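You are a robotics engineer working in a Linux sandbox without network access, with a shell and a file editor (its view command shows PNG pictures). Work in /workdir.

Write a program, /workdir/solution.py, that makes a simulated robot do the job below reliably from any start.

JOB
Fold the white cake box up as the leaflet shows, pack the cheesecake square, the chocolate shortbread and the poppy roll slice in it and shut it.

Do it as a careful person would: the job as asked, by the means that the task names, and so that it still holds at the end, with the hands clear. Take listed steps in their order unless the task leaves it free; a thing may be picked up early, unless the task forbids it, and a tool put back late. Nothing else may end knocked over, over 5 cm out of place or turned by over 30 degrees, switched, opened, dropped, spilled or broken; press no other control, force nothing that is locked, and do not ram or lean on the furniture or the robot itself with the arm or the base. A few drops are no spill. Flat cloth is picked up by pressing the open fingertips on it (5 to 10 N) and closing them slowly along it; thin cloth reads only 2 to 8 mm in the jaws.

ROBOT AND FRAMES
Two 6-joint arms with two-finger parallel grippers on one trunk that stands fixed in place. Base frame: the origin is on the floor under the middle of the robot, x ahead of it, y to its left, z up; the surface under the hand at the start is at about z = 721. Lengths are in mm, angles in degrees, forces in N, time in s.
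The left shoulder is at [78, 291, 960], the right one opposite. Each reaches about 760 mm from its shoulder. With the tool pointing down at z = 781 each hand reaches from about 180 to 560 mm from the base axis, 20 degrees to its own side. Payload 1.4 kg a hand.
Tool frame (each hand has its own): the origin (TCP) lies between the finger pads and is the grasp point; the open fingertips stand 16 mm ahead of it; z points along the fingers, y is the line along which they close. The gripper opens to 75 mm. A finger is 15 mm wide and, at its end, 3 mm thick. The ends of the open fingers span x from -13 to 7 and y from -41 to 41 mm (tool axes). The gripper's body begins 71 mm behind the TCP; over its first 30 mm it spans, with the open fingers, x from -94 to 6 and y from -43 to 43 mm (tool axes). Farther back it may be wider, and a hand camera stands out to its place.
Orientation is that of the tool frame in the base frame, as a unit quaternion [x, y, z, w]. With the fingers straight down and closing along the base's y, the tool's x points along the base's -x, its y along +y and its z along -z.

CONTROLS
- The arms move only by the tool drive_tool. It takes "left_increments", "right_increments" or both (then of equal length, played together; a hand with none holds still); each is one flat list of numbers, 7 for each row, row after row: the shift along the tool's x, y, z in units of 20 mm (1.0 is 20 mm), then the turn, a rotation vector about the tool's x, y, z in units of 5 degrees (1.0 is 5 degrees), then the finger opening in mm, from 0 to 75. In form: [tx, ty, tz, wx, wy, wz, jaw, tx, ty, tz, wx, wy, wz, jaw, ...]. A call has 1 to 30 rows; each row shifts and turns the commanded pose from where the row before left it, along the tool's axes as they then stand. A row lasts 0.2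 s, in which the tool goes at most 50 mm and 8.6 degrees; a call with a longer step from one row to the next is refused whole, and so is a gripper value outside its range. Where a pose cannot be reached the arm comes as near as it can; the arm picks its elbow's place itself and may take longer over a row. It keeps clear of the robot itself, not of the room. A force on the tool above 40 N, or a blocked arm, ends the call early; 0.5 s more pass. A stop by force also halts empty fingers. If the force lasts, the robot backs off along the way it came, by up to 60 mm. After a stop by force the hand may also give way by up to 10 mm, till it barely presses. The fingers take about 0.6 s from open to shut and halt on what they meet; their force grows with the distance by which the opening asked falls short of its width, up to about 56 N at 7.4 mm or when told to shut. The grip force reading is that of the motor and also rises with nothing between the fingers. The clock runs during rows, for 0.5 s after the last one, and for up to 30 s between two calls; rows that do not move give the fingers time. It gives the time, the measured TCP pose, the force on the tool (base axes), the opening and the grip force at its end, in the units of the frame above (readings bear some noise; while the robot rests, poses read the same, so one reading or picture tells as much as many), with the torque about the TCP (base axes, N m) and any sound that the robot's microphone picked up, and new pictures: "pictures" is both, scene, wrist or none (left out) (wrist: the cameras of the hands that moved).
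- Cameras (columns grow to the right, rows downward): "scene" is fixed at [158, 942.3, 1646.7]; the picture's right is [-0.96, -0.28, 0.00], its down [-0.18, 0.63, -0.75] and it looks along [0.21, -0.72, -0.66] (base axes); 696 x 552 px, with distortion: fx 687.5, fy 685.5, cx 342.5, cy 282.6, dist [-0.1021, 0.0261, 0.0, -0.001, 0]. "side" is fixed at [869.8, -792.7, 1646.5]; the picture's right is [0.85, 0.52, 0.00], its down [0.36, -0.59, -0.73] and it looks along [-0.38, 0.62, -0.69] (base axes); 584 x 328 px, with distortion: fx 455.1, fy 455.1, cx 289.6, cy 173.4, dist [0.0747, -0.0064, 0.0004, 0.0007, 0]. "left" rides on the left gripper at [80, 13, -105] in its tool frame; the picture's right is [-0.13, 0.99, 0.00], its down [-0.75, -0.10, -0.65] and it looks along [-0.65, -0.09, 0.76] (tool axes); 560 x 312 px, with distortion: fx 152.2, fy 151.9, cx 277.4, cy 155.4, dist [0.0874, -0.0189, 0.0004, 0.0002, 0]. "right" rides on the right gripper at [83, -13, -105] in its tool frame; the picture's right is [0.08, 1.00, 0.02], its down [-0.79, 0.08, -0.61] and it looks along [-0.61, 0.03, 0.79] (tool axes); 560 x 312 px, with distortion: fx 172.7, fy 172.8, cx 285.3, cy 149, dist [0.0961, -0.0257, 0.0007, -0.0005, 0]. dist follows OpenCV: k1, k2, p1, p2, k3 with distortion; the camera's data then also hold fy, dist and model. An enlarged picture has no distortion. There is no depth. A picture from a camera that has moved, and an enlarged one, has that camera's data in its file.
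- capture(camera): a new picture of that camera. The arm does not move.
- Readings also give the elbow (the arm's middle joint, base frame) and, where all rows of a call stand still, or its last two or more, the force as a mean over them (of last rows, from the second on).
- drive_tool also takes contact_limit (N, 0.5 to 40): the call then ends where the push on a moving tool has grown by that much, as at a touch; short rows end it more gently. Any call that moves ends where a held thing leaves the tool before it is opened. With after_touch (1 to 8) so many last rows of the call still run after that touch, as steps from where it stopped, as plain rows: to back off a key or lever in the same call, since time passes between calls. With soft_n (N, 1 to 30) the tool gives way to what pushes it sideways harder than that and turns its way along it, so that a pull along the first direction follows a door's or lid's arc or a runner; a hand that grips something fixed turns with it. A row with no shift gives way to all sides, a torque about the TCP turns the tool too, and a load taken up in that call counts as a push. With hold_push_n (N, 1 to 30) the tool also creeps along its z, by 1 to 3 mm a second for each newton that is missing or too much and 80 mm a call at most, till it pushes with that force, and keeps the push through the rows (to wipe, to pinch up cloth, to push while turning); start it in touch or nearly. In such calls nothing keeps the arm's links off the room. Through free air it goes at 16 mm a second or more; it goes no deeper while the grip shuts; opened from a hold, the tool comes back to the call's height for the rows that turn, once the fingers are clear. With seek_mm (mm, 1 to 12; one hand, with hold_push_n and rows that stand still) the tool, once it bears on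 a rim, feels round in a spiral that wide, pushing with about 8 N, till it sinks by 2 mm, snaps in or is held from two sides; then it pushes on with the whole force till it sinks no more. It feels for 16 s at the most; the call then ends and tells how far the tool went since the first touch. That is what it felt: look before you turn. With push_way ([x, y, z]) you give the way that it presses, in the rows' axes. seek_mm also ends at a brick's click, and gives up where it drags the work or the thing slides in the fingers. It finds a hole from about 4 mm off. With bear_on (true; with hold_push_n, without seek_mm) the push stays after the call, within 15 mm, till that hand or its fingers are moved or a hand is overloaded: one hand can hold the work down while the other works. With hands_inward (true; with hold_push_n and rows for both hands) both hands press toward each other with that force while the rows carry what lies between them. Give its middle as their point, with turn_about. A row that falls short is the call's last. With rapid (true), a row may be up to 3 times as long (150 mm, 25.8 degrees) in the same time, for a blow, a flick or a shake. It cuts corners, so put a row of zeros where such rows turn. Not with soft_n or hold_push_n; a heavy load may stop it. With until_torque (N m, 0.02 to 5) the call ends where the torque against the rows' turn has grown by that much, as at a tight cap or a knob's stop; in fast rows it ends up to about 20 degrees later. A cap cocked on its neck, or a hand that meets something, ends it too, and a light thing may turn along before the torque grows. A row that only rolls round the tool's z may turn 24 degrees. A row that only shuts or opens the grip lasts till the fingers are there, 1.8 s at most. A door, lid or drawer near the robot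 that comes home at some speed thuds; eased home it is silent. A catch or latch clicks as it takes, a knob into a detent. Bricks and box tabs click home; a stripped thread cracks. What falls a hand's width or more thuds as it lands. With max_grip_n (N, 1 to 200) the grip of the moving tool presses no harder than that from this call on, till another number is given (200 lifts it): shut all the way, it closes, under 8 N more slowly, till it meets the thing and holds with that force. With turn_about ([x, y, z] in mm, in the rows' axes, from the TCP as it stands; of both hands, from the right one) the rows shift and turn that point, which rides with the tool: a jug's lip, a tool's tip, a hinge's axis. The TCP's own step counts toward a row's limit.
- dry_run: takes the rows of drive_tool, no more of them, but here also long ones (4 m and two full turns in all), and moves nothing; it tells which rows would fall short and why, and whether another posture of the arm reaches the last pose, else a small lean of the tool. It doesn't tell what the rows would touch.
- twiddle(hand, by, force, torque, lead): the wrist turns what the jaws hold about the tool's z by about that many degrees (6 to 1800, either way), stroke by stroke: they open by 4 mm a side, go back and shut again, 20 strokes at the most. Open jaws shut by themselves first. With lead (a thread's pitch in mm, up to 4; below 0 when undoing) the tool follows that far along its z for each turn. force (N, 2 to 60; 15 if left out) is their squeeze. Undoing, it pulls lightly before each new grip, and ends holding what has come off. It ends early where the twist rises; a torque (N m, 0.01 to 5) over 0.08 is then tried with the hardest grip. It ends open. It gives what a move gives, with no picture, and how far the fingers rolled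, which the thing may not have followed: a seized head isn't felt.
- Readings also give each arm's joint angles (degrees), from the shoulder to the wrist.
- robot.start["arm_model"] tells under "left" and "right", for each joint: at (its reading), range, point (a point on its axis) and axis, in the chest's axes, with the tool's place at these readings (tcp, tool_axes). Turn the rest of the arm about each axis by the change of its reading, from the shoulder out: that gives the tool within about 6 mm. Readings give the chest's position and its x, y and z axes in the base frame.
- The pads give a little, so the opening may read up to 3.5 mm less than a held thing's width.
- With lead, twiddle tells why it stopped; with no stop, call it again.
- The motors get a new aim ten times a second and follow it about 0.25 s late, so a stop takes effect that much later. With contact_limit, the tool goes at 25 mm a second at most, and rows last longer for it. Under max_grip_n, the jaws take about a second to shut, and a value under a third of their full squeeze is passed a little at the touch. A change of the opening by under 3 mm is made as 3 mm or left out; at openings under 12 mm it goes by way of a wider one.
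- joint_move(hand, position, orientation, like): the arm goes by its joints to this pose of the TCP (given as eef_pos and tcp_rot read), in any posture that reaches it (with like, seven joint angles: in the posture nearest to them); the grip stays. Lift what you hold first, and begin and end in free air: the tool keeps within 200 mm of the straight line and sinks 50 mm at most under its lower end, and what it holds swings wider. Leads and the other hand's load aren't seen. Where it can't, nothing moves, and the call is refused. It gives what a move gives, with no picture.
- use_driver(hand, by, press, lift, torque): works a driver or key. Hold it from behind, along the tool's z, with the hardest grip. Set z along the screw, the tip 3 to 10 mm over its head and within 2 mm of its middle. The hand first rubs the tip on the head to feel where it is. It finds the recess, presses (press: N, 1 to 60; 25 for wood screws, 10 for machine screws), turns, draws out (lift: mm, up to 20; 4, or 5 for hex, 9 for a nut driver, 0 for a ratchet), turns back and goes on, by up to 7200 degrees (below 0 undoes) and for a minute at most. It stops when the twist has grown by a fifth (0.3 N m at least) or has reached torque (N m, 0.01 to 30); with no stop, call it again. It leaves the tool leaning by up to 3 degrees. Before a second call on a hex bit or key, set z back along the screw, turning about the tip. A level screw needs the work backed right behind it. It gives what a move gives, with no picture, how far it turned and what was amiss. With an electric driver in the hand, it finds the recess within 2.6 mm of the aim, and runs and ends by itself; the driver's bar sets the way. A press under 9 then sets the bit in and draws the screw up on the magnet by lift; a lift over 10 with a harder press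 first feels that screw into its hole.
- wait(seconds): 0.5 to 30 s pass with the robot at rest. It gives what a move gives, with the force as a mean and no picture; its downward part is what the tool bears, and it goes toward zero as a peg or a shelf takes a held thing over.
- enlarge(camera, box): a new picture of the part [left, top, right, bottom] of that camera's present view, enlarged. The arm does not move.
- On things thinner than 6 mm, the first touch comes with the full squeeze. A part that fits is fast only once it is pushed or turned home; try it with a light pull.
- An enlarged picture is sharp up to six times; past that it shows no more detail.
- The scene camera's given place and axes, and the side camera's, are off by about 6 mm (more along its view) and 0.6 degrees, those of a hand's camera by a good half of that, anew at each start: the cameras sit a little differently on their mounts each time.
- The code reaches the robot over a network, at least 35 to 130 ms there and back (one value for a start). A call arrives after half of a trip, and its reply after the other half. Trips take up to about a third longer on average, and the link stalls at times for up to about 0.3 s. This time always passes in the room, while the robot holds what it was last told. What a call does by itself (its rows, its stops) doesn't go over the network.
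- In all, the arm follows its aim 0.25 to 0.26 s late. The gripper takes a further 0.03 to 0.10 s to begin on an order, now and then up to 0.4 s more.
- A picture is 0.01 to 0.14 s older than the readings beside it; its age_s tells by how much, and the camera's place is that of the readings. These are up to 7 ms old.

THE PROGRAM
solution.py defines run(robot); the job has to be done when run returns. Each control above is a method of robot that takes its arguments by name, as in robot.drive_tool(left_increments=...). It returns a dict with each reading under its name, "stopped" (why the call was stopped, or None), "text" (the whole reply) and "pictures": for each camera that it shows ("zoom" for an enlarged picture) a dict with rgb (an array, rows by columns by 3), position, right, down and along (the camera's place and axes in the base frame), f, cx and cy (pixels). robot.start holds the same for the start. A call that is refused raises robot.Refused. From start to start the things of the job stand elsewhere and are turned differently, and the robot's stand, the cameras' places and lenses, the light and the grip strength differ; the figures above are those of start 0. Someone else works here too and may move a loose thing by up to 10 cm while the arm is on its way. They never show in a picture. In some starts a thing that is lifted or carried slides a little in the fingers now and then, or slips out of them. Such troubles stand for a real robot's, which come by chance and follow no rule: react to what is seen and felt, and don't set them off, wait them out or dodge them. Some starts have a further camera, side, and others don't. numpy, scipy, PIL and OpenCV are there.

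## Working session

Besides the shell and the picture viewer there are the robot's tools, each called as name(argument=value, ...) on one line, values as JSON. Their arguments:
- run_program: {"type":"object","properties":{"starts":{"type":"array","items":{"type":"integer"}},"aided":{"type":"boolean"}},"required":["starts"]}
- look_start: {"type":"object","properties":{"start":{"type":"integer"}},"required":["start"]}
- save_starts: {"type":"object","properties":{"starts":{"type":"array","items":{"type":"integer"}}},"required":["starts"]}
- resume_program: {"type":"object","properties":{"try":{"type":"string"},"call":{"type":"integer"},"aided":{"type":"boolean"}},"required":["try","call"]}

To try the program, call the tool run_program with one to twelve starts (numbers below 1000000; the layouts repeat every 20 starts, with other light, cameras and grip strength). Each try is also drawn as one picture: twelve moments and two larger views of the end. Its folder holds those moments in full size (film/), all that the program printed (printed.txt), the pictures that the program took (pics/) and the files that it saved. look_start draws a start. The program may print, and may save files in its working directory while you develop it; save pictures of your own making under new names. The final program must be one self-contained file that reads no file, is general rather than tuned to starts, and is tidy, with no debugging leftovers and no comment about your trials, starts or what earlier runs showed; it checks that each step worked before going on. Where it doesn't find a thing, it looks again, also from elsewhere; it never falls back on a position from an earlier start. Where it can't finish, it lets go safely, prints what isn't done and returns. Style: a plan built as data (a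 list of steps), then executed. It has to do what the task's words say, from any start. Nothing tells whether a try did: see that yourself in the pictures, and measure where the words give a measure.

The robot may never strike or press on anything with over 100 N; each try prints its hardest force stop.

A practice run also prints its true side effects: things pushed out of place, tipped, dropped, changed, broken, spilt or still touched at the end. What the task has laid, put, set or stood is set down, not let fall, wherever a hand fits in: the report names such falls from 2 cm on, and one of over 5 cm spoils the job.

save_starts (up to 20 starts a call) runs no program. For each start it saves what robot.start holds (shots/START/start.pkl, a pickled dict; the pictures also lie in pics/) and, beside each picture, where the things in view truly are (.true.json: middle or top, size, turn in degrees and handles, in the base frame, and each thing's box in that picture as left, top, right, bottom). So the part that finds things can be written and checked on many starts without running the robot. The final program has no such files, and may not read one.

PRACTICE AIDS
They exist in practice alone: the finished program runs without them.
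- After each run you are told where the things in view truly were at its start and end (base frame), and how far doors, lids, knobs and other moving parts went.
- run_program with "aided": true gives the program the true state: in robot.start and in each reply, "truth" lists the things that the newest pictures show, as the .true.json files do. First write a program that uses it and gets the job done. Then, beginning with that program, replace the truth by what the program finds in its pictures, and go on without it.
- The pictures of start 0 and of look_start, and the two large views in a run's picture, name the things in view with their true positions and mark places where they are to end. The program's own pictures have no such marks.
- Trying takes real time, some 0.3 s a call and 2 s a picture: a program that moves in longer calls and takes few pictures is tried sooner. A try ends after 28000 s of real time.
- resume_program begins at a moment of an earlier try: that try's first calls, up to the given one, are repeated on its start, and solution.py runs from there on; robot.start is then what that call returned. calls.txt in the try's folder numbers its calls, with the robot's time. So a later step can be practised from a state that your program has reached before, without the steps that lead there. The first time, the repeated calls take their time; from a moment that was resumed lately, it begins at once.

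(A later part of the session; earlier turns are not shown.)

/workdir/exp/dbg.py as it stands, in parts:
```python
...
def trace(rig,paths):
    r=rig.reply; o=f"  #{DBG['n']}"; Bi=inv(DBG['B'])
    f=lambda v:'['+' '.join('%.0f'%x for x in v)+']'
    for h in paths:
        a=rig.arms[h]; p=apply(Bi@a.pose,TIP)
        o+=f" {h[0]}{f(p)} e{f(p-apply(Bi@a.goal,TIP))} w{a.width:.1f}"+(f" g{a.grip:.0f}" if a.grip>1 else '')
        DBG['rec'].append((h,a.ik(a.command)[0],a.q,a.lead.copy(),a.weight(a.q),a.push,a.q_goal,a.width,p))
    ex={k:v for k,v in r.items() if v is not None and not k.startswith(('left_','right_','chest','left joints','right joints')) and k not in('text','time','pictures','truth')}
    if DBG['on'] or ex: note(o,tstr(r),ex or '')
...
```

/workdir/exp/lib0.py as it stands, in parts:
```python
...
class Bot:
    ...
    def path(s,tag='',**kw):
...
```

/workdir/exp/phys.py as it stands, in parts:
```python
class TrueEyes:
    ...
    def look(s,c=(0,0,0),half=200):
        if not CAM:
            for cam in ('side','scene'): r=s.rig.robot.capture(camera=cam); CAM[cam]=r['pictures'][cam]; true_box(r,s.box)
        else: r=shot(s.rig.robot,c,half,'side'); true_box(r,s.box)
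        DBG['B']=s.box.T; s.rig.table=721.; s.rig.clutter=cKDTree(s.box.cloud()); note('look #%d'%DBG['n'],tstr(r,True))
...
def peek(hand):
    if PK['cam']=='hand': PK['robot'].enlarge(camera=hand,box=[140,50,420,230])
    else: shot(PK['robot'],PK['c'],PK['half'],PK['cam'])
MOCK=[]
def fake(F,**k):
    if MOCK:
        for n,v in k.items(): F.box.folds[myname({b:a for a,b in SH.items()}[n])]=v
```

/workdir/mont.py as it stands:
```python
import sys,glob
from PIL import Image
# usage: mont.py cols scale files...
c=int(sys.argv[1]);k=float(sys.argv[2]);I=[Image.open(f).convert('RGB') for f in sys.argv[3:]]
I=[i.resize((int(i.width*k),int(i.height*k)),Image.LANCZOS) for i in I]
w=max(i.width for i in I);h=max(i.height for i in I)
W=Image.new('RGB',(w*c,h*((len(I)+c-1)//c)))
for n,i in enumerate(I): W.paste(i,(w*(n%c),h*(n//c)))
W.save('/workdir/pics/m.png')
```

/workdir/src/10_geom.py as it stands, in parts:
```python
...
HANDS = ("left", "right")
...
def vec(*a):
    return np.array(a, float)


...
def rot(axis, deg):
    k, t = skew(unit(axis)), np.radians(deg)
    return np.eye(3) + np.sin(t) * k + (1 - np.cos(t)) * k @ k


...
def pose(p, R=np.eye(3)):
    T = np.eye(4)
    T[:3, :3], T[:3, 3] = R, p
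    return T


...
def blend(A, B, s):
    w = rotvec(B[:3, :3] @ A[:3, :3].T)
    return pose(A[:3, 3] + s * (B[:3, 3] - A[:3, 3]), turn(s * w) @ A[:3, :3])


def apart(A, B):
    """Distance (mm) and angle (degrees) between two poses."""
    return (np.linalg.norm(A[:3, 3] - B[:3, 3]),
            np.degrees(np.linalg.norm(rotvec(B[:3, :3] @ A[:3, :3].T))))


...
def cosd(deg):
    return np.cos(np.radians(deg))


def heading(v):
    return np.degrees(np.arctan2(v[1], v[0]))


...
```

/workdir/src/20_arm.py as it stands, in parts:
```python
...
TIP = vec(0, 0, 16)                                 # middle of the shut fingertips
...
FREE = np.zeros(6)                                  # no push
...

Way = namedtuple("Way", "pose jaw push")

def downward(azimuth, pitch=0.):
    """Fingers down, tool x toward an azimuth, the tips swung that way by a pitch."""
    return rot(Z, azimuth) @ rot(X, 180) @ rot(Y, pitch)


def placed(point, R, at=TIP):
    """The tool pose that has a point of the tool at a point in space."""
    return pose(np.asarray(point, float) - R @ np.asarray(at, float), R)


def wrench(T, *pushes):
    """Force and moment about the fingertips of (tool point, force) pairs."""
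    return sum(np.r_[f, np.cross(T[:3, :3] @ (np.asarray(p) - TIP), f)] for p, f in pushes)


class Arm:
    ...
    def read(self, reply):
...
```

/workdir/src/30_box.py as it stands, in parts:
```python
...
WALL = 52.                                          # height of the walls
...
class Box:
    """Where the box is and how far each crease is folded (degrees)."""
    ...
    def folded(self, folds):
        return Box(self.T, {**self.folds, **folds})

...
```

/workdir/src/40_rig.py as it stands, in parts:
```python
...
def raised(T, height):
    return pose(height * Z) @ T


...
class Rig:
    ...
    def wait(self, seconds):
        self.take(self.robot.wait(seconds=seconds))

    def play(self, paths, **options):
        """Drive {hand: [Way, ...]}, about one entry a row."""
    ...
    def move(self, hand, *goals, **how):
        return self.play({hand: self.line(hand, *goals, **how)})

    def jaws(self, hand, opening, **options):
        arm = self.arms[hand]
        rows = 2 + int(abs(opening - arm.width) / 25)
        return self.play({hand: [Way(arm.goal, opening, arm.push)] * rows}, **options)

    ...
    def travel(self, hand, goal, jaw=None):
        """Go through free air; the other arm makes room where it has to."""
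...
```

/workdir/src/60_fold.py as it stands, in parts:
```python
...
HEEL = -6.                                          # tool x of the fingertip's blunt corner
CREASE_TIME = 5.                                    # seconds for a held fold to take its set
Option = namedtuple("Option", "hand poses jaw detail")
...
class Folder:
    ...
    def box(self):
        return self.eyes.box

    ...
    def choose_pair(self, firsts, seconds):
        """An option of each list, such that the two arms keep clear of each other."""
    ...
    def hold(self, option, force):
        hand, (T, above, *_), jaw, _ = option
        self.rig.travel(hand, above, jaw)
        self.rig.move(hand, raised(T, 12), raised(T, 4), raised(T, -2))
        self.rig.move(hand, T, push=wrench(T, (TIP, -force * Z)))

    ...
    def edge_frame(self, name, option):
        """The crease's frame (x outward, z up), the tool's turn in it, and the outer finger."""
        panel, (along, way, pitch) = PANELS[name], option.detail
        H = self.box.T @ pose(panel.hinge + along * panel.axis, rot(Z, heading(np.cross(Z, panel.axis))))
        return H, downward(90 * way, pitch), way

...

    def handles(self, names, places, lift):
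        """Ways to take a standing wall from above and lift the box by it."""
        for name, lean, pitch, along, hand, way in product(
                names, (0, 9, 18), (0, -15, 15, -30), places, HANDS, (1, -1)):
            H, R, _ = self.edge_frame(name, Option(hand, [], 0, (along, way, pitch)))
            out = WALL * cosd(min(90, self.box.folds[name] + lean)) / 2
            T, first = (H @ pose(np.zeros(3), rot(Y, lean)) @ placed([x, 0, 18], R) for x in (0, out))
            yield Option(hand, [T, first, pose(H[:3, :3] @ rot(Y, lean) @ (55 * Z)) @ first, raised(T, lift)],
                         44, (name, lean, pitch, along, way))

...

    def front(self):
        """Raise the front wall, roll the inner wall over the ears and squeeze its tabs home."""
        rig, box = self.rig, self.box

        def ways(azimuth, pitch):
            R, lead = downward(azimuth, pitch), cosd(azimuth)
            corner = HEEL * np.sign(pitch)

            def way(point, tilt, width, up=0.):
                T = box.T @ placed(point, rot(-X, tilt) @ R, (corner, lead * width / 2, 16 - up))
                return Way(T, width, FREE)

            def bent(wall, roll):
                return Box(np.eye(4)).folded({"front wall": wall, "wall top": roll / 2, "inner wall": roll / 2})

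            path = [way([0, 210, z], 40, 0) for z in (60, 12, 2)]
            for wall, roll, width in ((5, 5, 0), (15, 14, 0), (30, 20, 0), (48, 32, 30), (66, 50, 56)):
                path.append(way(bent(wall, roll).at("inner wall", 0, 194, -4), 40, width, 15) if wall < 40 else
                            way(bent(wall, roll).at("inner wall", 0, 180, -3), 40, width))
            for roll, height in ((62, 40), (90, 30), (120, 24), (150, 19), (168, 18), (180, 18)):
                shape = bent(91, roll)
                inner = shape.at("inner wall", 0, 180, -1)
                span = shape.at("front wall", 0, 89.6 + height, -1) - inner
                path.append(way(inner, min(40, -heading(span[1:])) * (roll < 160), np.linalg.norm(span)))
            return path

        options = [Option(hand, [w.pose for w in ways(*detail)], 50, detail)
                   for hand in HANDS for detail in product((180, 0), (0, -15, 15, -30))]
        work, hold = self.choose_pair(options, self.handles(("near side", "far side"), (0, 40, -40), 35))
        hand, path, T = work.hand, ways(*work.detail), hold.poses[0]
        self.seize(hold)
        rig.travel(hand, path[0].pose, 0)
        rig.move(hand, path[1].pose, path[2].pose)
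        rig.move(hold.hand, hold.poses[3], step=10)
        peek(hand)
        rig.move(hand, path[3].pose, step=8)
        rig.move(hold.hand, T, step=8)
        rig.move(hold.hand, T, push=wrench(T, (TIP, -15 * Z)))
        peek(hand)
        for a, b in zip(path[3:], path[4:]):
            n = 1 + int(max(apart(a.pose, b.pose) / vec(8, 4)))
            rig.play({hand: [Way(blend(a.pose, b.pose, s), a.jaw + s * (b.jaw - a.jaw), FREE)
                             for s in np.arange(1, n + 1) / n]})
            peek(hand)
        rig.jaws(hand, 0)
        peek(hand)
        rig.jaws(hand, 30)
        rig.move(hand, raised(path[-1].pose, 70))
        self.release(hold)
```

```bash
cd /workdir && sed -i "s/('text','time','pictures','truth')/('text','time','pictures','truth','arm_model')/" exp/dbg.py && cat > lg <<'E'
#!/bin/bash
# lg [n]: last n lines of newest run's log
tail -n ${1:-60} $(/workdir/last)/log.txt | cut -c1-${2:-170}
E
chmod +x lg; ./mk f1
```

```text
(no output)
```

run_program(starts=[12], aided=true)

```text
start 12: the program ran to its end; ended at 315 s after 183 calls; force stops 0; side effects: cake box inner is still touched; picture: runs/026_start12/film.png
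truly, at the start (base frame, mm): white cake box middle [369.0, 17.0, 722.0], turned 175.0 degrees; cheesecake square middle [599.0, 23.0, 734.0], turned -178.0 degrees; white cake box inside top [369.0, 16.0, 723.0], turned 175.0 degrees; chocolate shortbread middle [590.0, 114.0, 732.0], turned -84.0 degrees; poppy roll slice middle [575.0, -102.0, 732.0], turned -52.0 degrees; white cake box front wall middle [379.0, 132.0, 722.0], turned to -0.0 degrees (shut 90.0, open 0.0); white cake box wall top middle [381.0, 161.0, 722.0], turned to -0.0 degrees (shut 90.0, open 0.0); white cake box lid middle [350.0, -210.0, 722.0], turned to 0.0 degrees (shut 90.0, open 0.0); white cake box inner wall middle [384.0, 188.0, 722.0], turned to -0.0 degrees (shut 90.0, open 0.0); white cake box back wall middle [359.0, -98.0, 722.0], turned to -0.0 degrees (shut 90.0, open 0.0); white cake box right front ear middle [268.0, 142.0, 722.0], turned to -0.0 degrees (shut 90.0, open 0.0); white cake box left lid wing middle [452.0, -222.0, 722.0], turned to 0.0 degrees (shut 90.0, open 0.0); white cake box right lid wing middle [247.0, -205.0, 722.0], turned to 0.0 degrees (shut 90.0, open 0.0); white cake box left front ear middle [490.0, 124.0, 722.0], turned to -0.0 degrees (shut 90.0, open 0.0); white cake box left back ear middle [471.0, -107.0, 722.0], turned to 0.0 degrees (shut 90.0, open 0.0); white cake box right back ear middle [248.0, -88.0, 722.0], turned to 0.0 degrees (shut 90.0, open 0.0)
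truly, at the end (base frame, mm): white cake box middle [402.0, 85.0, 722.0], turned 172.0 degrees; cheesecake square middle [599.0, 23.0, 734.0], turned -178.0 degrees; white cake box inside top [402.0, 84.0, 723.0], turned 172.0 degrees; chocolate shortbread middle [590.0, 114.0, 732.0], turned -84.0 degrees; poppy roll slice middle [575.0, -102.0, 732.0], turned -52.0 degrees; white cake box inner wall middle [413.0, 165.0, 791.0], turned to 2.6 degrees (shut 90.0, open 0.0); white cake box wall top middle [416.0, 186.0, 773.0], turned to 63.4 degrees (shut 90.0, open 0.0); white cake box right side middle [309.0, 97.0, 746.0], turned to 72.1 degrees (shut 90.0, open 0.0); white cake box front wall middle [415.0, 181.0, 747.0], turned to 74.1 degrees (shut 90.0, open 0.0); white cake box right back ear middle [293.0, -17.0, 746.0], turned to -0.9 degrees (shut 90.0, open 0.0); white cake box left front ear middle [482.0, 158.0, 757.0], turned to 97.7 degrees (shut 90.0, open 0.0); white cake box right front ear middle [347.0, 174.0, 755.0], turned to 101.4 degrees (shut 90.0, open 0.0); white cake box left side middle [497.0, 72.0, 746.0], turned to 67.2 degrees (shut 90.0, open 0.0); white cake box back wall middle [387.0, -30.0, 722.0], turned to -0.0 degrees (shut 90.0, open 0.0); white cake box right lid wing middle [269.0, -131.0, 722.0], turned to 0.1 degrees (shut 90.0, open 0.0); white cake box left back ear middle [482.0, -42.0, 745.0], turned to 0.1 degrees (shut 90.0, open 0.0)
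truly, parts that move: white cake box front wall turns from 90 (shut) to 0 (open) degrees: -0 at the start, -0 to 108.3 on the way, 74.1 at the end; white cake box wall top turns from 90 (shut) to 0 (open) degrees: -0 at the start, -0 to 103.7 on the way, 63.4 at the end; white cake box lid turns from 90 (shut) to 0 (open) degrees: 0 at the start, 0 to 0 on the way, -0 at the end; white cake box inner wall turns from 90 (shut) to 0 (open) degrees: -0 at the start, -3.2 to 13.4 on the way, 2.6 at the end; white cake box back wall turns from 90 (shut) to 0 (open) degrees: -0 at the start, -1.1 to 1.3 on the way, -0 at the end; white cake box right front ear turns from 90 (shut) to 0 (open) degrees: -0 at the start, -0 to 172 on the way, 101.4 at the end; white cake box left lid wing turns from 90 (shut) to 0 (open) degrees: 0 at the start, 0 to 0 on the way, 0 at the end; white cake box right lid wing turns from 90 (shut) to 0 (open) degrees: 0 at the start, 0 to 0.1 on the way, 0.1 at the end
```

```bash
cd /workdir && ./lg 70
```

```text
look #2 box[369,17,722]y-5t0 
choose 15.0 left (-50, 60, 0)
look #10 box[377,90,722]y-5t0 
choose 15.0 left (-50, 60, 0)
look #17 box[374,110,722]y-5t0 
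choose 25.0 left (-60, -1, 20)
look #31 box[369,110,722]y-4t0 sF=9 
choose 25.0 left (-60, -1, 20)
look #44 box[365,110,722]y-3t0 sF=22 
choose 25.0 left (-60, -1, 20)
look #57 box[361,110,722]y-3t0 sF=30 
choose 25.0 left (-50, -1, 27)
look #66 box[364,106,722]y-2t0 sF=73 
choose 24.1 left (60, -1, 20)
look #80 box[372,105,722]y-3t0 sN=9 sF=73 
choose 20.5 left (60, 1, 27)
look #94 box[393,97,722]y-7t0 sN=24 sF=73 
choose 21.0 left (60, 1, 27)
look #106 box[402,92,722]y-8t0 sN=32 sF=73 
choose 23.3 left (50, 1, 27)
look #115 box[401,83,722]y-9t0 sN=72 beN=-1 sF=73 
pair 25.0 [('left', (1, -1, 20)), ('right', ((0, -115), 240, -45))]
look #130 box[405,85,722]y-10t0 feF=73 beN=-1 sF=73 sN=72 
pair 25.0 [('left', (1, -1, 20)), ('right', ((0, -60), 300, -45))]
look #144 box[401,87,722]y-9t0 feN=73 sN=72 sF=73 beN=-1 feF=72 
pair 25.0 [('left', (180, -15)), ('right', ('near side', 9, -30, -40, 1))]
  #145 r[-102 -38 74] e[-0 2 3] w44.0  
  #146 r[-95 -39 17] e[-2 1 0] w44.0  
  #147 r[-90 -39 17] e[-1 1 -0] w1.1 g53 box[405,90,722]y-8t0 sN=80 sF=72  
  #148 l[11 208 62] e[5 -3 1] w0.0 g40 box[405,90,722]y-7t0  
  #149 l[8 210 5] e[2 -1 2] w0.0 g40  
  #150 r[-92 -44 47] e[-3 -4 -5] w1.1 g53 box[400,85,738]y-8t8 sN=72 fw=1 bw=-1  
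  #152 l[10 192 0] e[0 7 1] w0.0 g40  
  #153 r[-92 -44 19] e[-3 -4 1] w1.1 g53 box[401,85,723]y-8t1 iw=2 sN=80 wt=2 fw=5  
  #154 r[-94 -41 18] e[-5 -1 1] w1.1 g53 box[401,85,722]y-8t0 sN=81 fw=4 bw=0  
  #156 l[11 188 19] e[1 8 -6] w0.0 g41 iw=7 wt=8 fw=9  
  #158 l[11 172 49] e[2 8 -4] w0.0 g40 iw=13 wt=14 fw=21  
  #160 l[9 154 62] e[4 7 -5] w29.9 iw=8 wt=8 fw=49 feF=73 feN=80  
  #162 l[8 125 65] e[2 4 -2] w56.5 iw=6 wt=7 fw=78 feF=85 feN=87 sF=68  
  #164 l[9 83 56] e[4 7 -3] w46.2 wt=13 iw=10 fw=104 feF=124 feN=155  
  #166 l[10 74 49] e[4 3 4] w46.2 box[401,84,722]y-8t0 wt=35 iw=13 fw=106 feF=137 feN=163 sF=70  
  #168 l[10 69 47] e[4 -4 14] w36.5 wt=49 fw=108 feF=156 feN=166 sF=78  
  #170 l[10 64 49] e[4 -15 25] w24.4 g2 wt=51 feF=159 feN=172 sF=79  
  #172 l[12 65 51] e[6 -19 30] w14.3 wt=56 iw=9 feF=162 feN=169 sF=80  
  #174 l[12 64 51] e[7 -23 31] w7.5 g4 wt=59 iw=6 feN=168 sF=79  
  #176 l[13 65 45] e[7 -22 25] w0.0 g36 wt=98 iw=2 fw=106 feF=168 feN=172 sF=69  
  #178 l[13 52 47] e[7 -35 27] w29.5 wt=104 iw=-3 feF=167  
  #179 l[5 82 85] e[-1 -5 -5] w29.9 iw=3 wt=63 fw=74 feF=98 feN=102 sF=67  
  #180 r[-92 -44 18] e[-3 -4 -0] w1.1 g53 box[402,85,722]y-8t0 wt=64 feN=101  
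  #181 r[-92 -39 19] e[1 1 2] w44.4 sN=72 wt=63  
  #182 r[-103 -43 66] e[-2 -3 -5] w44.4  
look #183 box[402,85,722]y-8t0 iw=3 wt=63 sN=72 fw=74 beN=-1 feF=98 feN=101 sF=67 
```

```bash
cd /workdir && python3 mont.py 3 1 $(ls $(./last)/pics/*.png | tail -14 | sed -n '1p;4,7p;9p;12,14p')
```

```text
(no output)
```

View /workdir/pics/m.png

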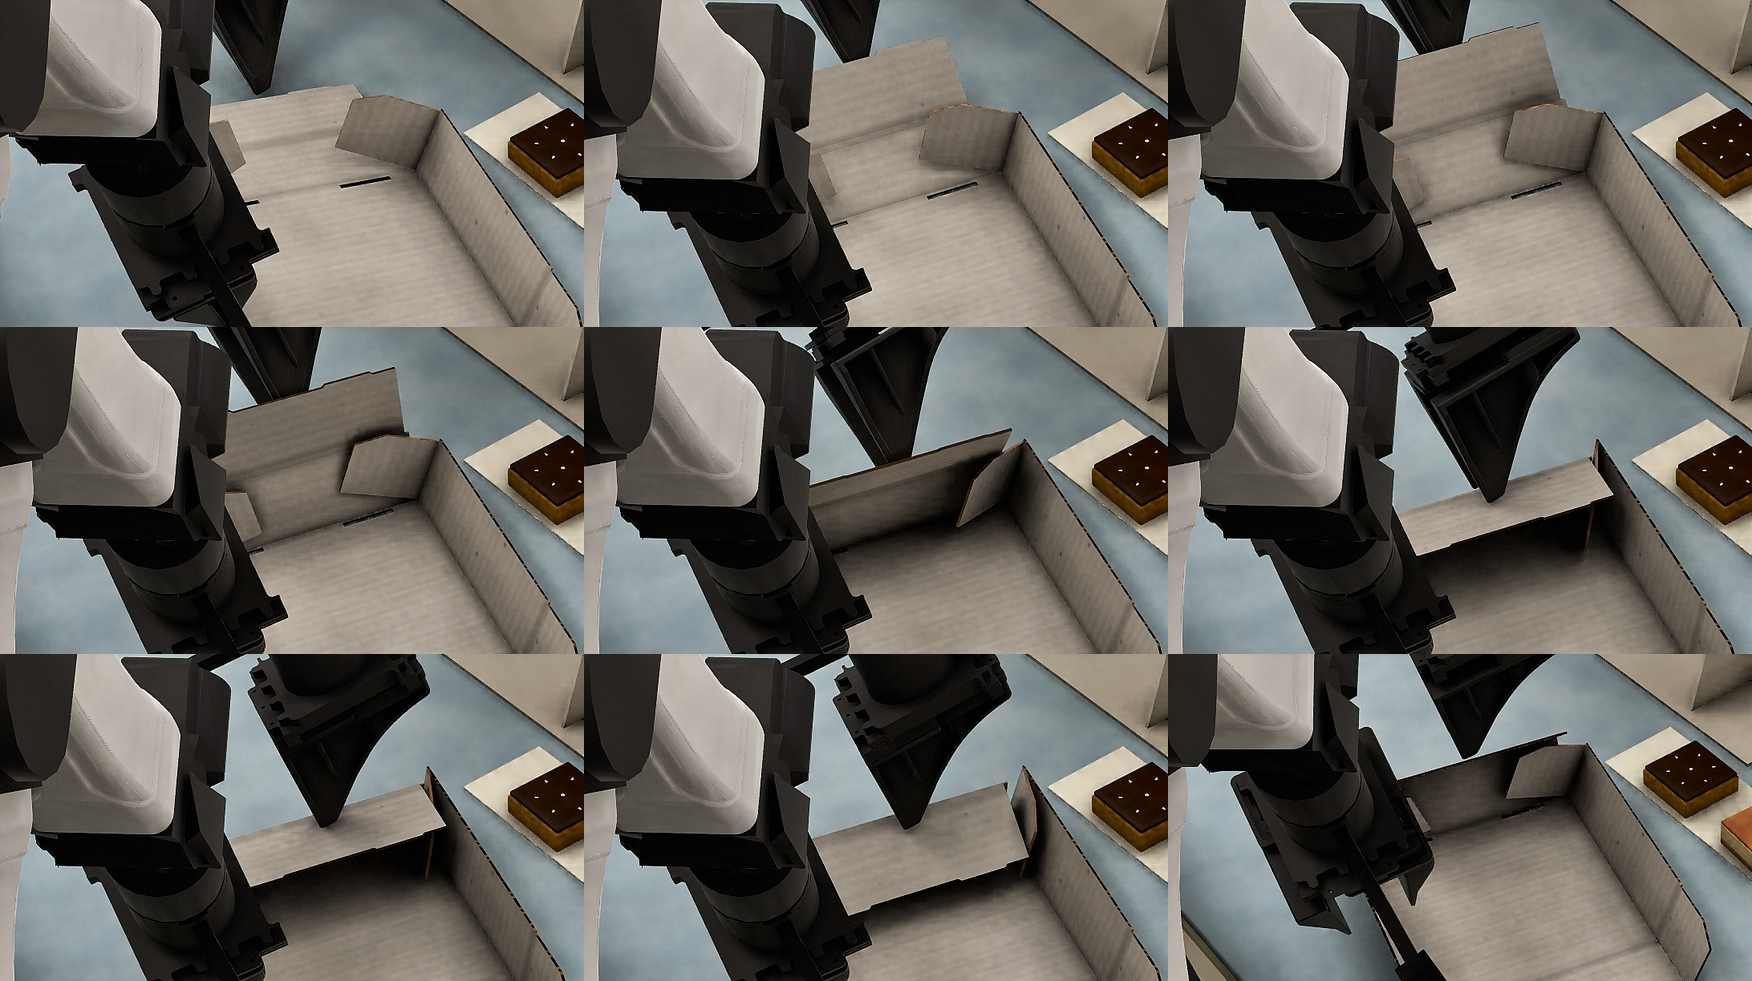

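```bash
cd /workdir && python3 - <<'E'
s=open('src/60_fold.py').read()
s=s.replace("def handles(self, names, places, lift):","def handles(self, names, places, leans, lift):").replace("names, (0, 9, 18), (0, -15, 15, -30), places","names, leans, (0, -15, 15, -30, -42), places").replace('(0, 40, -40), 35))','(0, 40, -40, 70, -70), (-4,), 35))')
open('src/60_fold.py','w').write(s)
E
cat > exp/f2.py <<'E'
def body(robot,rig,eyes,F):
    fake(F,sF=72,sN=72,feF=72,feN=72)
    if MOCK: F.box.T=pose([401,87,722],rot(Z,-9))
    F.front(); eyes.look((0,100,0),130)
E
./mk f2; python3 mock.py && grep pair log.txt | cut -c1-200
```

```text
calls 41 sim 37 cpu 0
pair 25.0 [('left', (180, -15)), ('right', ('near side', -4, -30, -70, 1))]
```

resume_program(try="runs/026_start12", call=144, aided=true)

```text
start 12: the program ran to its end; ended at 317 s after 43 calls; force stops 0; side effects: none; picture: runs/027_start12/film.png
truly, at the start (base frame, mm): white cake box middle [369.0, 17.0, 722.0], turned 175.0 degrees; cheesecake square middle [599.0, 23.0, 734.0], turned -178.0 degrees; white cake box inside top [369.0, 16.0, 723.0], turned 175.0 degrees; chocolate shortbread middle [590.0, 114.0, 732.0], turned -84.0 degrees; poppy roll slice middle [575.0, -102.0, 732.0], turned -52.0 degrees; white cake box front wall middle [379.0, 132.0, 722.0], turned to -0.0 degrees (shut 90.0, open 0.0); white cake box wall top middle [381.0, 161.0, 722.0], turned to -0.0 degrees (shut 90.0, open 0.0); white cake box lid middle [350.0, -210.0, 722.0], turned to 0.0 degrees (shut 90.0, open 0.0); white cake box inner wall middle [384.0, 188.0, 722.0], turned to -0.0 degrees (shut 90.0, open 0.0); white cake box back wall middle [359.0, -98.0, 722.0], turned to -0.0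 degrees (shut 90.0, open 0.0); white cake box right front ear middle [268.0, 142.0, 722.0], turned to -0.0 degrees (shut 90.0, open 0.0); white cake box left lid wing middle [452.0, -222.0, 722.0], turned to 0.0 degrees (shut 90.0, open 0.0); white cake box right lid wing middle [247.0, -205.0, 722.0], turned to 0.0 degrees (shut 90.0, open 0.0); white cake box left front ear middle [490.0, 124.0, 722.0], turned to -0.0 degrees (shut 90.0, open 0.0); white cake box left back ear middle [471.0, -107.0, 722.0], turned to 0.0 degrees (shut 90.0, open 0.0); white cake box right back ear middle [248.0, -88.0, 722.0], turned to 0.0 degrees (shut 90.0, open 0.0)
truly, at the end (base frame, mm): white cake box middle [410.0, 87.0, 722.0], turned 172.0 degrees; cheesecake square middle [599.0, 23.0, 734.0], turned -178.0 degrees; white cake box inside top [410.0, 85.0, 723.0], turned 172.0 degrees; chocolate shortbread middle [590.0, 114.0, 732.0], turned -84.0 degrees; poppy roll slice middle [575.0, -102.0, 732.0], turned -52.0 degrees; white cake box right back ear middle [300.0, -14.0, 746.0], turned to -0.1 degrees (shut 90.0, open 0.0); white cake box right front ear middle [357.0, 191.0, 755.0], turned to 73.3 degrees (shut 90.0, open 0.0); white cake box right side middle [317.0, 100.0, 747.0], turned to 72.1 degrees (shut 90.0, open 0.0); white cake box left front ear middle [490.0, 172.0, 755.0], turned to 72.2 degrees (shut 90.0, open 0.0); white cake box front wall middle [427.0, 201.0, 722.0], turned to -0.6 degrees (shut 90.0, open 0.0); white cake box wall top middle [431.0, 229.0, 723.0], turned to 26.1 degrees (shut 90.0, open 0.0); white cake box inner wall middle [435.0, 254.0, 734.0], turned to -0.9 degrees (shut 90.0, open 0.0); white cake box back wall middle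 [393.0, -28.0, 722.0], turned to 0.1 degrees (shut 90.0, open 0.0); white cake box left side middle [503.0, 73.0, 747.0], turned to 72.5 degrees (shut 90.0, open 0.0); white cake box right lid wing middle [274.0, -127.0, 722.0], turned to 0.1 degrees (shut 90.0, open 0.0); white cake box lid middle [377.0, -139.0, 722.0], turned to 0.0 degrees (shut 90.0, open 0.0)
truly, parts that move: white cake box front wall turns from 90 (shut) to 0 (open) degrees: -0 at the start, -1.2 to 8 on the way, -0.6 at the end; white cake box wall top turns from 90 (shut) to 0 (open) degrees: -0 at the start, -0 to 31.4 on the way, 26.1 at the end; white cake box lid turns from 90 (shut) to 0 (open) degrees: 0 at the start, -0.1 to 0.1 on the way, 0 at the end; white cake box inner wall turns from 90 (shut) to 0 (open) degrees: -0 at the start, -0.9 to 13.9 on the way, -0.9 at the end; white cake box back wall turns from 90 (shut) to 0 (open) degrees: -0 at the start, -0.3 to 1.3 on the way, 0.1 at the end; white cake box right front ear turns from 90 (shut) to 0 (open) degrees: -0 at the start, -0 to 126.8 on the way, 73.3 at the end; white cake box left lid wing turns from 90 (shut) to 0 (open) degrees: 0 at the start, 0 to 0 on the way, 0 at the end; white cake box right lid wing turns from 90 (shut) to 0 (open) degrees: 0 at the start, 0 to 0.1 on the way, 0.1 at the end
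```

```bash
cd /workdir && ./lg 70
```

```text
look #4 box[401,87,722]y-9t0 feN=73 sN=72 sF=73 beN=-1 feF=72 
pair 25.0 [('left', (180, -15)), ('right', ('near side', -4, -30, -70, 1))]
  #5 r[-91 -71 72] e[0 -1 -2] w44.0  
  #6 r[-94 -70 19] e[1 -0 1] w44.0  
  #7 r[-86 -69 19] e[-1 1 1] w2.0 g7 box[406,90,722]y-8t0 sN=92  
  #8 l[3 206 60] e[-3 -5 -1] w0.0 g41 fw=-1  
  #9 l[7 210 6] e[1 -1 3] w0.0 g41  
  #10 r[-88 -74 49] e[-3 -4 -4] w1.8 g6 box[400,86,738]y-8t8 sN=85 fw=0  
  #12 l[9 192 0] e[-1 7 1] w0.0 g41 box[399,85,737]y-8t8 fw=1  
  #13 r[-89 -76 19] e[-5 -6 1] w2.2 g8 box[401,85,722]y-7t0 iw=5 wt=6 sN=92 fw=0  
  #14 r[-89 -75 17] e[-4 -3 -0] w2.4 g10 iw=6  
  #16 l[12 187 18] e[2 7 -7] w0.0 g41 box[401,83,722]y-8t0 iw=10 wt=11 sN=90 fw=5  
  #18 l[12 170 47] e[2 6 -6] w0.0 g40 box[402,83,723]y-8t1 iw=14 beN=0 wt=31 fw=8 bw=1 feN=74  
  #20 l[8 155 61] e[2 7 -6] w29.9 box[400,82,722]y-8t0 iw=-1 wt=26 sN=92 fw=-1 bw=0  
  #22 l[4 125 63] e[-2 4 -4] w55.9 fw=0 sF=72  
  #24 l[5 77 55] e[-1 1 -3] w45.8  
  #26 l[5 73 42] e[-1 1 -2] w45.8  
  #28 l[1 75 28] e[-4 1 -4] w36.7  
  #30 l[5 79 23] e[-1 -0 -1] w23.8  
  #32 l[6 84 23] e[0 0 2] w13.4  
  #34 l[8 84 22] e[2 -3 2] w7.0  
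  #36 l[8 84 21] e[2 -3 2] w0.0 g40  
  #38 l[8 84 21] e[2 -2 2] w29.9  
  #39 l[5 86 85] e[-1 -1 -5] w29.9 box[400,81,722]y-8t0  
  #40 r[-85 -74 15] e[-0 -4 -3] w1.8 g6 box[405,87,725]y-8t1 feN=73 bw=1 fw=-1  
  #41 r[-94 -73 14] e[1 -3 -5] w44.0 box[410,87,722]y-8t0 sN=72 bw=0  
  #42 r[-93 -73 70] e[-2 -3 -4] w44.0  
look #43 box[410,87,722]y-8t0 feN=73 sN=72 feF=72 fw=-1 wt=26 iw=-1 sF=72 
```

```bash
cd /workdir && python3 - <<'E'
s=open('src/60_fold.py').read()
a=s.index("    def handles(self"); b=s.index("    def front(self")
s=s[:a]+'''    def handles(self, names, places, leans, lift):
        """Ways to take a standing wall from above, lift the box by it and lean it as given."""
        for name, pitch, along, hand, way in product(names, (0, -15, 15, -30, -42), places, HANDS, (1, -1)):
            H, R, _ = self.edge_frame(name, Option(hand, [], 0, (along, way, pitch)))
            out = WALL * cosd(min(90, self.box.folds[name] + leans[0])) / 2
            frames = [H @ pose(np.zeros(3), rot(Y, lean)) for lean in leans]
            held = [F @ placed([0, 0, 18], R) for F in frames]
            yield Option(hand, [*(frames[0] @ placed([out, 0, z], R) for z in (73, 18)), *held, raised(held[0], lift)],
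                         44, (name, pitch, along, way))

    def seize(self, option):
        hand, (above, first, T, *_), jaw, _ = option
        self.rig.travel(hand, above, jaw)
        self.rig.move(hand, first, step=14)
        self.rig.play({hand: [Way(blend(first, T, s), jaw * (1 - s), FREE) for s in (.3, .6, 1, 1, 1)]})

    def release(self, option):
        hand, (above, first, *_), jaw, _ = option
        T = self.rig.arms[hand].goal
        self.rig.move(hand, T)
        self.rig.play({hand: [Way(blend(T, first, s), jaw * s, FREE) for s in (.3, .6, 1, 1)]})
        self.rig.move(hand, above)

'''+s[b:]
s=s.replace("(-4,), 35))","(10, -3), 35))").replace("ways(*work.detail), hold.poses[0]","ways(*work.detail), hold.poses[2]").replace("rig.move(hold.hand, hold.poses[3], step=10)","rig.move(hold.hand, hold.poses[-1], step=10)")
s=s.replace('''            peek(hand)
        rig.jaws(hand, 0)''','''            if b is path[7]:
                rig.move(hold.hand, hold.poses[3], push=wrench(T, (TIP, -15 * Z)))
            if b.jaw > 0: peek(hand)
        rig.jaws(hand, 0)''')
open('src/60_fold.py','w').write(s)
E
./mk f2; python3 mock.py && grep pair log.txt | cut -c1-200
```

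```text
calls 40 sim 36 cpu 0
pair 25.0 [('left', (180, -15)), ('right', ('near side', -30, -70, 1))]
```

resume_program(try="runs/026_start12", call=144, aided=true)

```text
start 12: the program ran to its end; ended at 324 s after 42 calls; force stops 0; side effects: none; picture: runs/028_start12/film.png
truly, at the start (base frame, mm): white cake box middle [369.0, 17.0, 722.0], turned 175.0 degrees; cheesecake square middle [599.0, 23.0, 734.0], turned -178.0 degrees; white cake box inside top [369.0, 16.0, 723.0], turned 175.0 degrees; chocolate shortbread middle [590.0, 114.0, 732.0], turned -84.0 degrees; poppy roll slice middle [575.0, -102.0, 732.0], turned -52.0 degrees; white cake box front wall middle [379.0, 132.0, 722.0], turned to -0.0 degrees (shut 90.0, open 0.0); white cake box wall top middle [381.0, 161.0, 722.0], turned to -0.0 degrees (shut 90.0, open 0.0); white cake box lid middle [350.0, -210.0, 722.0], turned to 0.0 degrees (shut 90.0, open 0.0); white cake box inner wall middle [384.0, 188.0, 722.0], turned to -0.0 degrees (shut 90.0, open 0.0); white cake box back wall middle [359.0, -98.0, 722.0], turned to -0.0 degrees (shut 90.0, open 0.0); white cake box right front ear middle [268.0, 142.0, 722.0], turned to -0.0 degrees (shut 90.0, open 0.0); white cake box left lid wing middle [452.0, -222.0, 722.0], turned to 0.0 degrees (shut 90.0, open 0.0); white cake box right lid wing middle [247.0, -205.0, 722.0], turned to 0.0 degrees (shut 90.0, open 0.0); white cake box left front ear middle [490.0, 124.0, 722.0], turned to -0.0 degrees (shut 90.0, open 0.0); white cake box left back ear middle [471.0, -107.0, 722.0], turned to 0.0 degrees (shut 90.0, open 0.0); white cake box right back ear middle [248.0, -88.0, 722.0], turned to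 0.0 degrees (shut 90.0, open 0.0)
truly, at the end (base frame, mm): white cake box middle [410.0, 87.0, 722.0], turned 172.0 degrees; cheesecake square middle [599.0, 23.0, 734.0], turned -178.0 degrees; white cake box inside top [410.0, 86.0, 723.0], turned 172.0 degrees; chocolate shortbread middle [590.0, 114.0, 732.0], turned -84.0 degrees; poppy roll slice middle [575.0, -102.0, 732.0], turned -52.0 degrees; white cake box inner wall middle [426.0, 190.0, 783.0], turned to 66.3 degrees (shut 90.0, open 0.0); white cake box right back ear middle [300.0, -13.0, 746.0], turned to -0.9 degrees (shut 90.0, open 0.0); white cake box wall top middle [428.0, 209.0, 765.0], turned to 23.4 degrees (shut 90.0, open 0.0); white cake box front wall middle [426.0, 192.0, 742.0], turned to 51.2 degrees (shut 90.0, open 0.0); white cake box right front ear middle [358.0, 191.0, 755.0], turned to 74.2 degrees (shut 90.0, open 0.0); white cake box left front ear middle [490.0, 171.0, 754.0], turned to 75.1 degrees (shut 90.0, open 0.0); white cake box right side middle [317.0, 101.0, 746.0], turned to 72.1 degrees (shut 90.0, open 0.0); white cake box back wall middle [394.0, -27.0, 722.0], turned to -0.0 degrees (shut 90.0, open 0.0); white cake box left side middle [503.0, 73.0, 747.0], turned to 73.4 degrees (shut 90.0, open 0.0); white cake box right lid wing middle [275.0, -127.0, 722.0], turned to 0.1 degrees (shut 90.0, open 0.0); white cake box lid middle [377.0, -138.0, 722.0], turned to 0.0 degrees (shut 90.0, open 0.0)
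truly, parts that move: white cake box front wall turns from 90 (shut) to 0 (open) degrees: -0 at the start, -0 to 90.6 on the way, 51.2 at the end; white cake box wall top turns from 90 (shut) to 0 (open) degrees: -0 at the start, -3.6 to 84.1 on the way, 23.4 at the end; white cake box lid turns from 90 (shut) to 0 (open) degrees: 0 at the start, -0.3 to 0.1 on the way, 0 at the end; white cake box inner wall turns from 90 (shut) to 0 (open) degrees: -0 at the start, -0 to 123.8 on the way, 66.3 at the end; white cake box back wall turns from 90 (shut) to 0 (open) degrees: -0 at the start, -0.9 to 0.5 on the way, -0 at the end; white cake box right front ear turns from 90 (shut) to 0 (open) degrees: -0 at the start, -0 to 90.2 on the way, 74.2 at the end; white cake box left lid wing turns from 90 (shut) to 0 (open) degrees: 0 at the start, 0 to 0 on the way, 0 at the end; white cake box right lid wing turns from 90 (shut) to 0 (open) degrees: 0 at the start, 0 to 0.1 on the way, 0.1 at the end
```

```bash
cd /workdir && ./lg 70;  python3 mont.py 3 1 $(ls $(./last)/pics/*.png | tail -9)
```

```text
look #4 box[401,87,722]y-9t0 feN=73 sN=72 sF=73 beN=-1 feF=72 
pair 25.0 [('left', (180, -15)), ('right', ('near side', -30, -70, 1))]
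  #5 r[-104 -70 72] e[-2 -0 1] w44.0  
  #6 r[-95 -69 17] e[-2 1 -0] w44.0  
  #7 r[-90 -68 18] e[-0 2 0] w1.1 g53 box[405,90,722]y-8t0 sN=78  
  #8 l[2 208 61] e[-4 -3 -0] w0.0 g41  
  #9 l[7 211 6] e[1 -0 3] w0.0 g41  
  #10 r[-91 -71 50] e[-2 -1 -3] w1.1 g54 box[402,86,739]y-8t9 sN=71 bw=-1  
  #12 l[8 192 0] e[-2 6 1] w0.0 g41 box[402,85,739]y-8t9 fw=1  
  #13 r[-92 -73 18] e[-2 -3 1] w1.1 g53 box[402,85,723]y-8t1 iw=2 wt=3 sN=79 fw=5  
  #14 r[-94 -70 18] e[-5 -0 -0] w1.1 g53 box[401,84,722]y-8t0 wt=2 sN=80 fw=4 bw=0  
  #16 l[10 187 21] e[1 7 -4] w0.0 g41 box[402,84,722]y-8t0 iw=6 wt=7 fw=11  
  #17 l[11 172 49] e[1 8 -4] w0.0 g41 iw=11 wt=12 fw=23  
  #18 l[9 154 62] e[3 6 -5] w29.9 iw=8 wt=8 fw=49 feF=73 feN=79  
  #20 l[7 126 65] e[1 5 -2] w55.7 iw=6 wt=7 fw=77 feF=84 feN=87 sF=68  
  #21 r[-91 -73 17] e[-5 -2 -0] w1.1 g53 wt=6 sN=92 feN=89  
  #23 l[8 90 54] e[3 14 -5] w46.2 wt=38 iw=13 fw=90 feF=104 feN=90 sF=69  
  #25 l[10 83 47] e[4 11 3] w46.4 wt=65 iw=12 fw=91 feF=118 sF=79  
  #27 l[10 79 43] e[4 6 11] w37.2 wt=84 iw=13 feF=117 sF=92  
  #29 l[10 75 45] e[5 -4 22] w27.1 g15 fw=90 feF=116  
  #31 l[10 74 48] e[4 -9 26] w25.5 g46 wt=83 iw=15 feF=115  
  #33 l[10 74 48] e[4 -12 28] w25.5 g46 wt=82 iw=17  
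  #35 l[10 80 47] e[5 -7 27] w14.3 g53 box[402,83,722]y-8t0 wt=-4 iw=124 fw=91 feF=101  
  #37 l[10 83 26] e[4 -4 6] w30.1 wt=48 iw=106 fw=88 feF=90 sF=89  
  #38 l[4 87 86] e[-2 0 -4] w30.1 box[402,84,722]y-8t0 iw=66 wt=23 fw=52 feF=75 sF=74  
  #39 r[-86 -70 20] e[-1 1 2] w1.1 g53 box[405,88,724]y-8t1 sN=91 feN=89 sF=73  
  #40 r[-93 -71 13] e[0 -1 -4] w44.0 box[410,87,722]y-8t0 sN=72 fw=51 feN=74  
  #41 r[-103 -73 66] e[-1 -3 -5] w44.0  
look #42 box[410,87,722]y-8t0 iw=66 beN=-1 wt=23 fw=51 feN=74 feF=75 sN=72 sF=73 
```

View /workdir/pics/m.png

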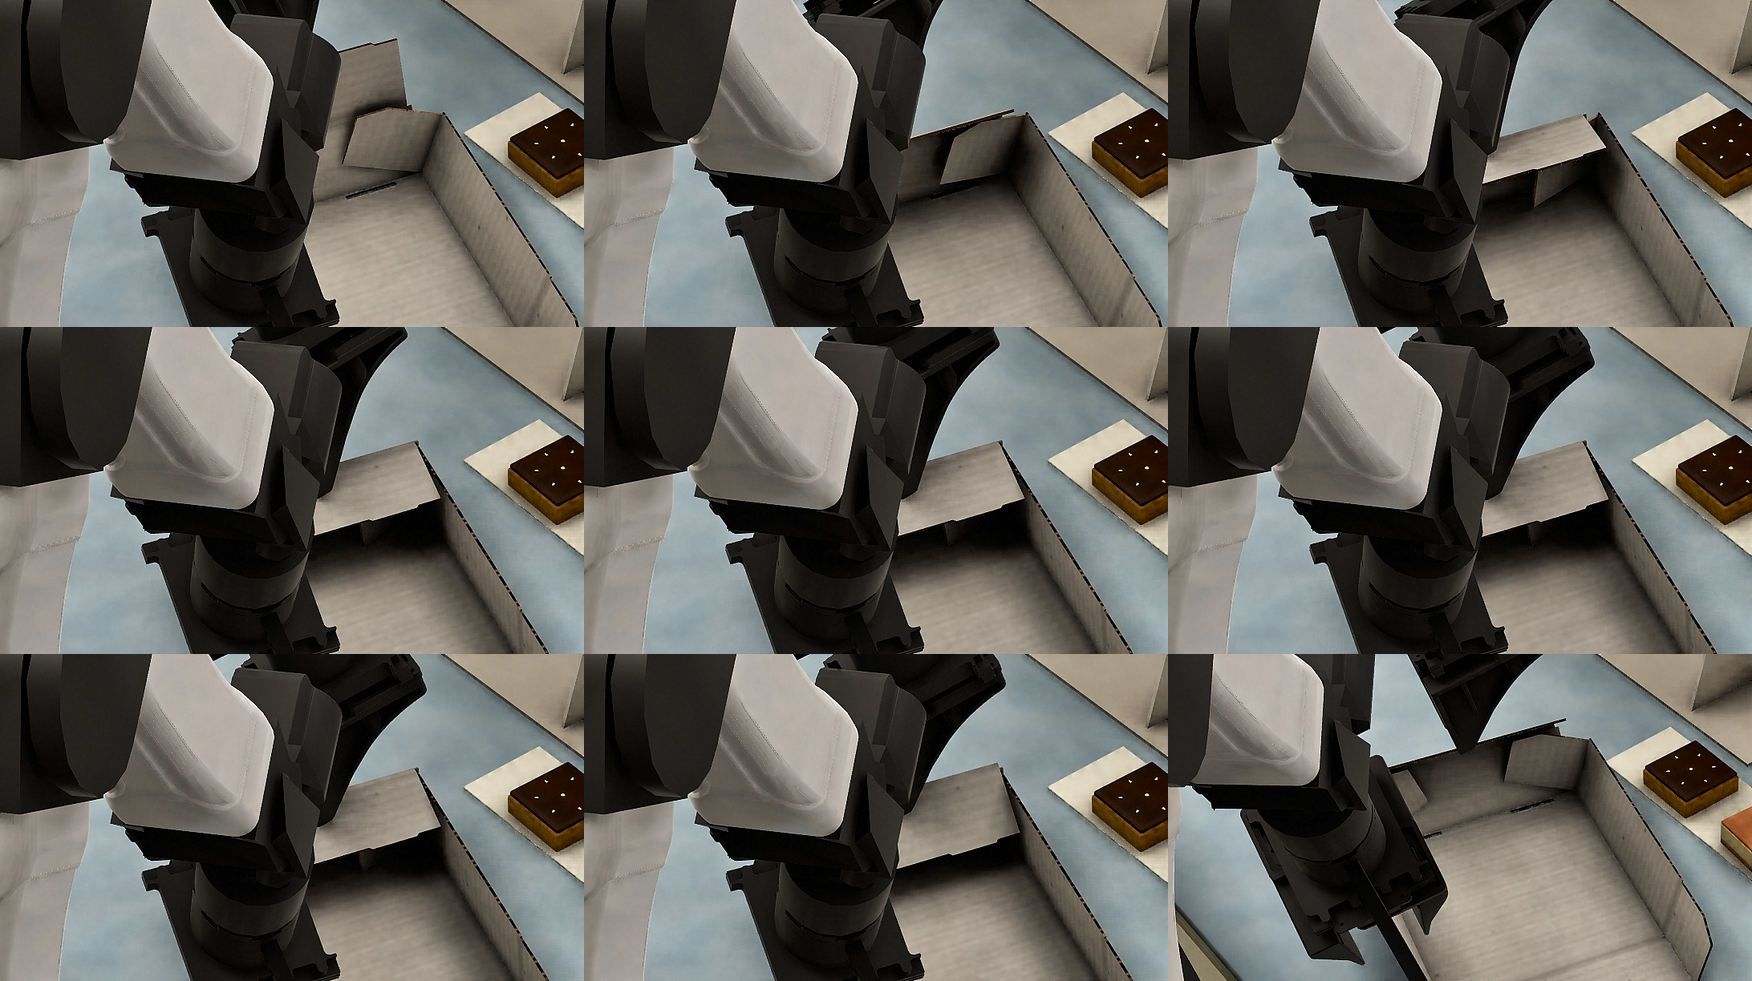

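```bash
cd /workdir && python3 - <<'E'
s=open('src/40_rig.py').read()
s=s.replace('''    def jaws(self''','''    def follow(self, hand, *knots, step=8., swing=4.):
        """Go through some ways, with pose and opening changing together."""
        arm = self.arms[hand]
        rows = []
        for a, b in zip((Way(arm.goal, arm.jaw, arm.push), *knots), knots):
            n = 1 + int(max(*apart(a.pose, b.pose) / vec(step, swing), abs(b.jaw - a.jaw) / 14))
            rows += [Way(blend(a.pose, b.pose, s), a.jaw + s * (b.jaw - a.jaw), a.push + s * (b.push - a.push))
                     for s in np.arange(1, n + 1) / n]
        self.play({hand: rows})

    def jaws(self''')
open('src/40_rig.py','w').write(s)
s=open('src/20_arm.py').read()
s=s.replace('Way = namedtuple("Way", "pose jaw push")','Way = namedtuple("Way", "pose jaw push", defaults=[FREE])')
open('src/20_arm.py','w').write(s)
s=open('src/60_fold.py').read()
a=s.index("    def front(self")
s=s[:a]+'''    def front(self):
        """Raise the front wall, roll the inner wall over the ears and squeeze its tabs home."""
        rig, box = self.rig, self.box

        def bent(*angles):
            return Box(np.eye(4)).folded(dict(zip(("front wall", "wall top", "inner wall"), angles)))

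        def ways(azimuth, pitch):
            def way(point, tilt, width, up=0.):
                at = (HEEL * np.sign(pitch), cosd(azimuth) * width / 2, 16 - up)
                return Way(box.T @ placed(point, rot(-X, tilt) @ downward(azimuth, pitch), at), width)

            under = [way([0, 210, z], 40, 0) for z in (60, 12, 2)]
            up = [way(bent(*a).at("inner wall", 0, 194, -4), 40, 0, 15) for a in ((5, 2, 2), (15, 7, 7), (30, 10, 10))]
            up += [way(bent(*a).at("inner wall", 0, y, -3), tilt, 0)
                   for a, y, tilt in (((58, 8, 8), 175, 38), ((78, 4, 4), 155, 30), ((90, 0, 0), 140, 22))]
            over = [way(bent(*a).at("inner wall", 0, y, z), tilt, width) for a, y, z, tilt, width in (
                ((65, 0, 0), 150, -8, 35, 0), ((52, 0, 0), 175, -12, 40, 0), ((52, 0, 0), 214, -12, 40, 0),
                ((52, 0, 0), 214, 20, 30, 50), ((52, 0, 0), 158, 20, 30, 50), ((50, 0, 10), 158, 0, 30, 0))]
            bend = [way(bent(wall, 0, angle).at("inner wall", 0, 158), 90 - wall - angle, 0)
                    for wall, angle in ((44, 36), (38, 62), (32, 82), (30, 98))]
            shape = bent(45, 0, 62)
            off = [way(shape.at("inner wall", 0, y, width / 2), -17, width) for y, width in ((158, 0), (158, 36), (216, 36))]
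            off += [way(shape.at("inner wall", 0, y, -25), 35, 55) for y in (210, 186)]
            roll = []
            for angles, height, clear in ROLL:
                shape = bent(*angles)
                inner = shape.at("inner wall", 0, 183, -1)
                span = shape.at("front wall", 0, 89.6 + height, -1 - clear) - inner
                roll.append(way(inner, np.clip(-heading(span[1:]), 0, 38) * (sum(angles) < 250), np.linalg.norm(span)))
            return under, up, over, bend, off, roll

        options = [Option(hand, [w.pose for part in ways(*detail) for w in part], 50, detail)
                   for hand in HANDS for detail in product((180, 0), (0, -15, 15, -30, 30))]
        work, hold = self.choose_pair(options, self.handles(("near side", "far side"), (0, 40, -40, 70, -70), (10, -3), 35))
        hand, (under, up, over, bend, off, roll) = work.hand, ways(*work.detail)
        _, _, leaning, upright, lifted = hold.poses
        down = wrench(leaning, (TIP, -15 * Z))
        self.seize(hold)
        rig.travel(hand, under[0].pose, 0)
        rig.follow(hand, *under[1:], step=20)
        rig.move(hold.hand, lifted, step=10)
        rig.follow(hand, up[0])
        rig.follow(hold.hand, Way(leaning, 0))
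        rig.move(hold.hand, leaning, push=down)
        for w in up[1:]: rig.follow(hand, w)
        rig.wait(CREASE_TIME)
        for w in over: rig.follow(hand, w, step=14)
        rig.jaws(hand, 0)
        for w in bend: rig.follow(hand, w, swing=6)
        rig.wait(CREASE_TIME); peek(hand)
        for w in off: rig.follow(hand, w, step=20, swing=7)
        for w in roll:
            rig.follow(hand, w, step=5, swing=3)
            if w is roll[1]:
                rig.move(hold.hand, upright, push=down)
            peek(hand)
        rig.jaws(hand, 0)
        rig.jaws(hand, 30)
        rig.move(hand, raised(roll[-1].pose, 70))
        self.release(hold)


ROLL = (((68, 5, 72), 36, 8), ((80, 10, 84), 36, 0), ((90, 14, 92), 34, 0), ((91, 18, 115), 24, 0),
        ((91, 42, 115), 20, 0), ((91, 72, 98), 18, 0), ((91, 90, 90), 16, 0))


'''
open('src/60_fold.py','w').write(s)
E
./mk f2; python3 mock.py && grep pair log.txt | cut -c1-200
```

```text
calls 57 sim 71 cpu 0
pair 25.0 [('left', (180, -15)), ('right', ('near side', -42, -70, 1))]
```

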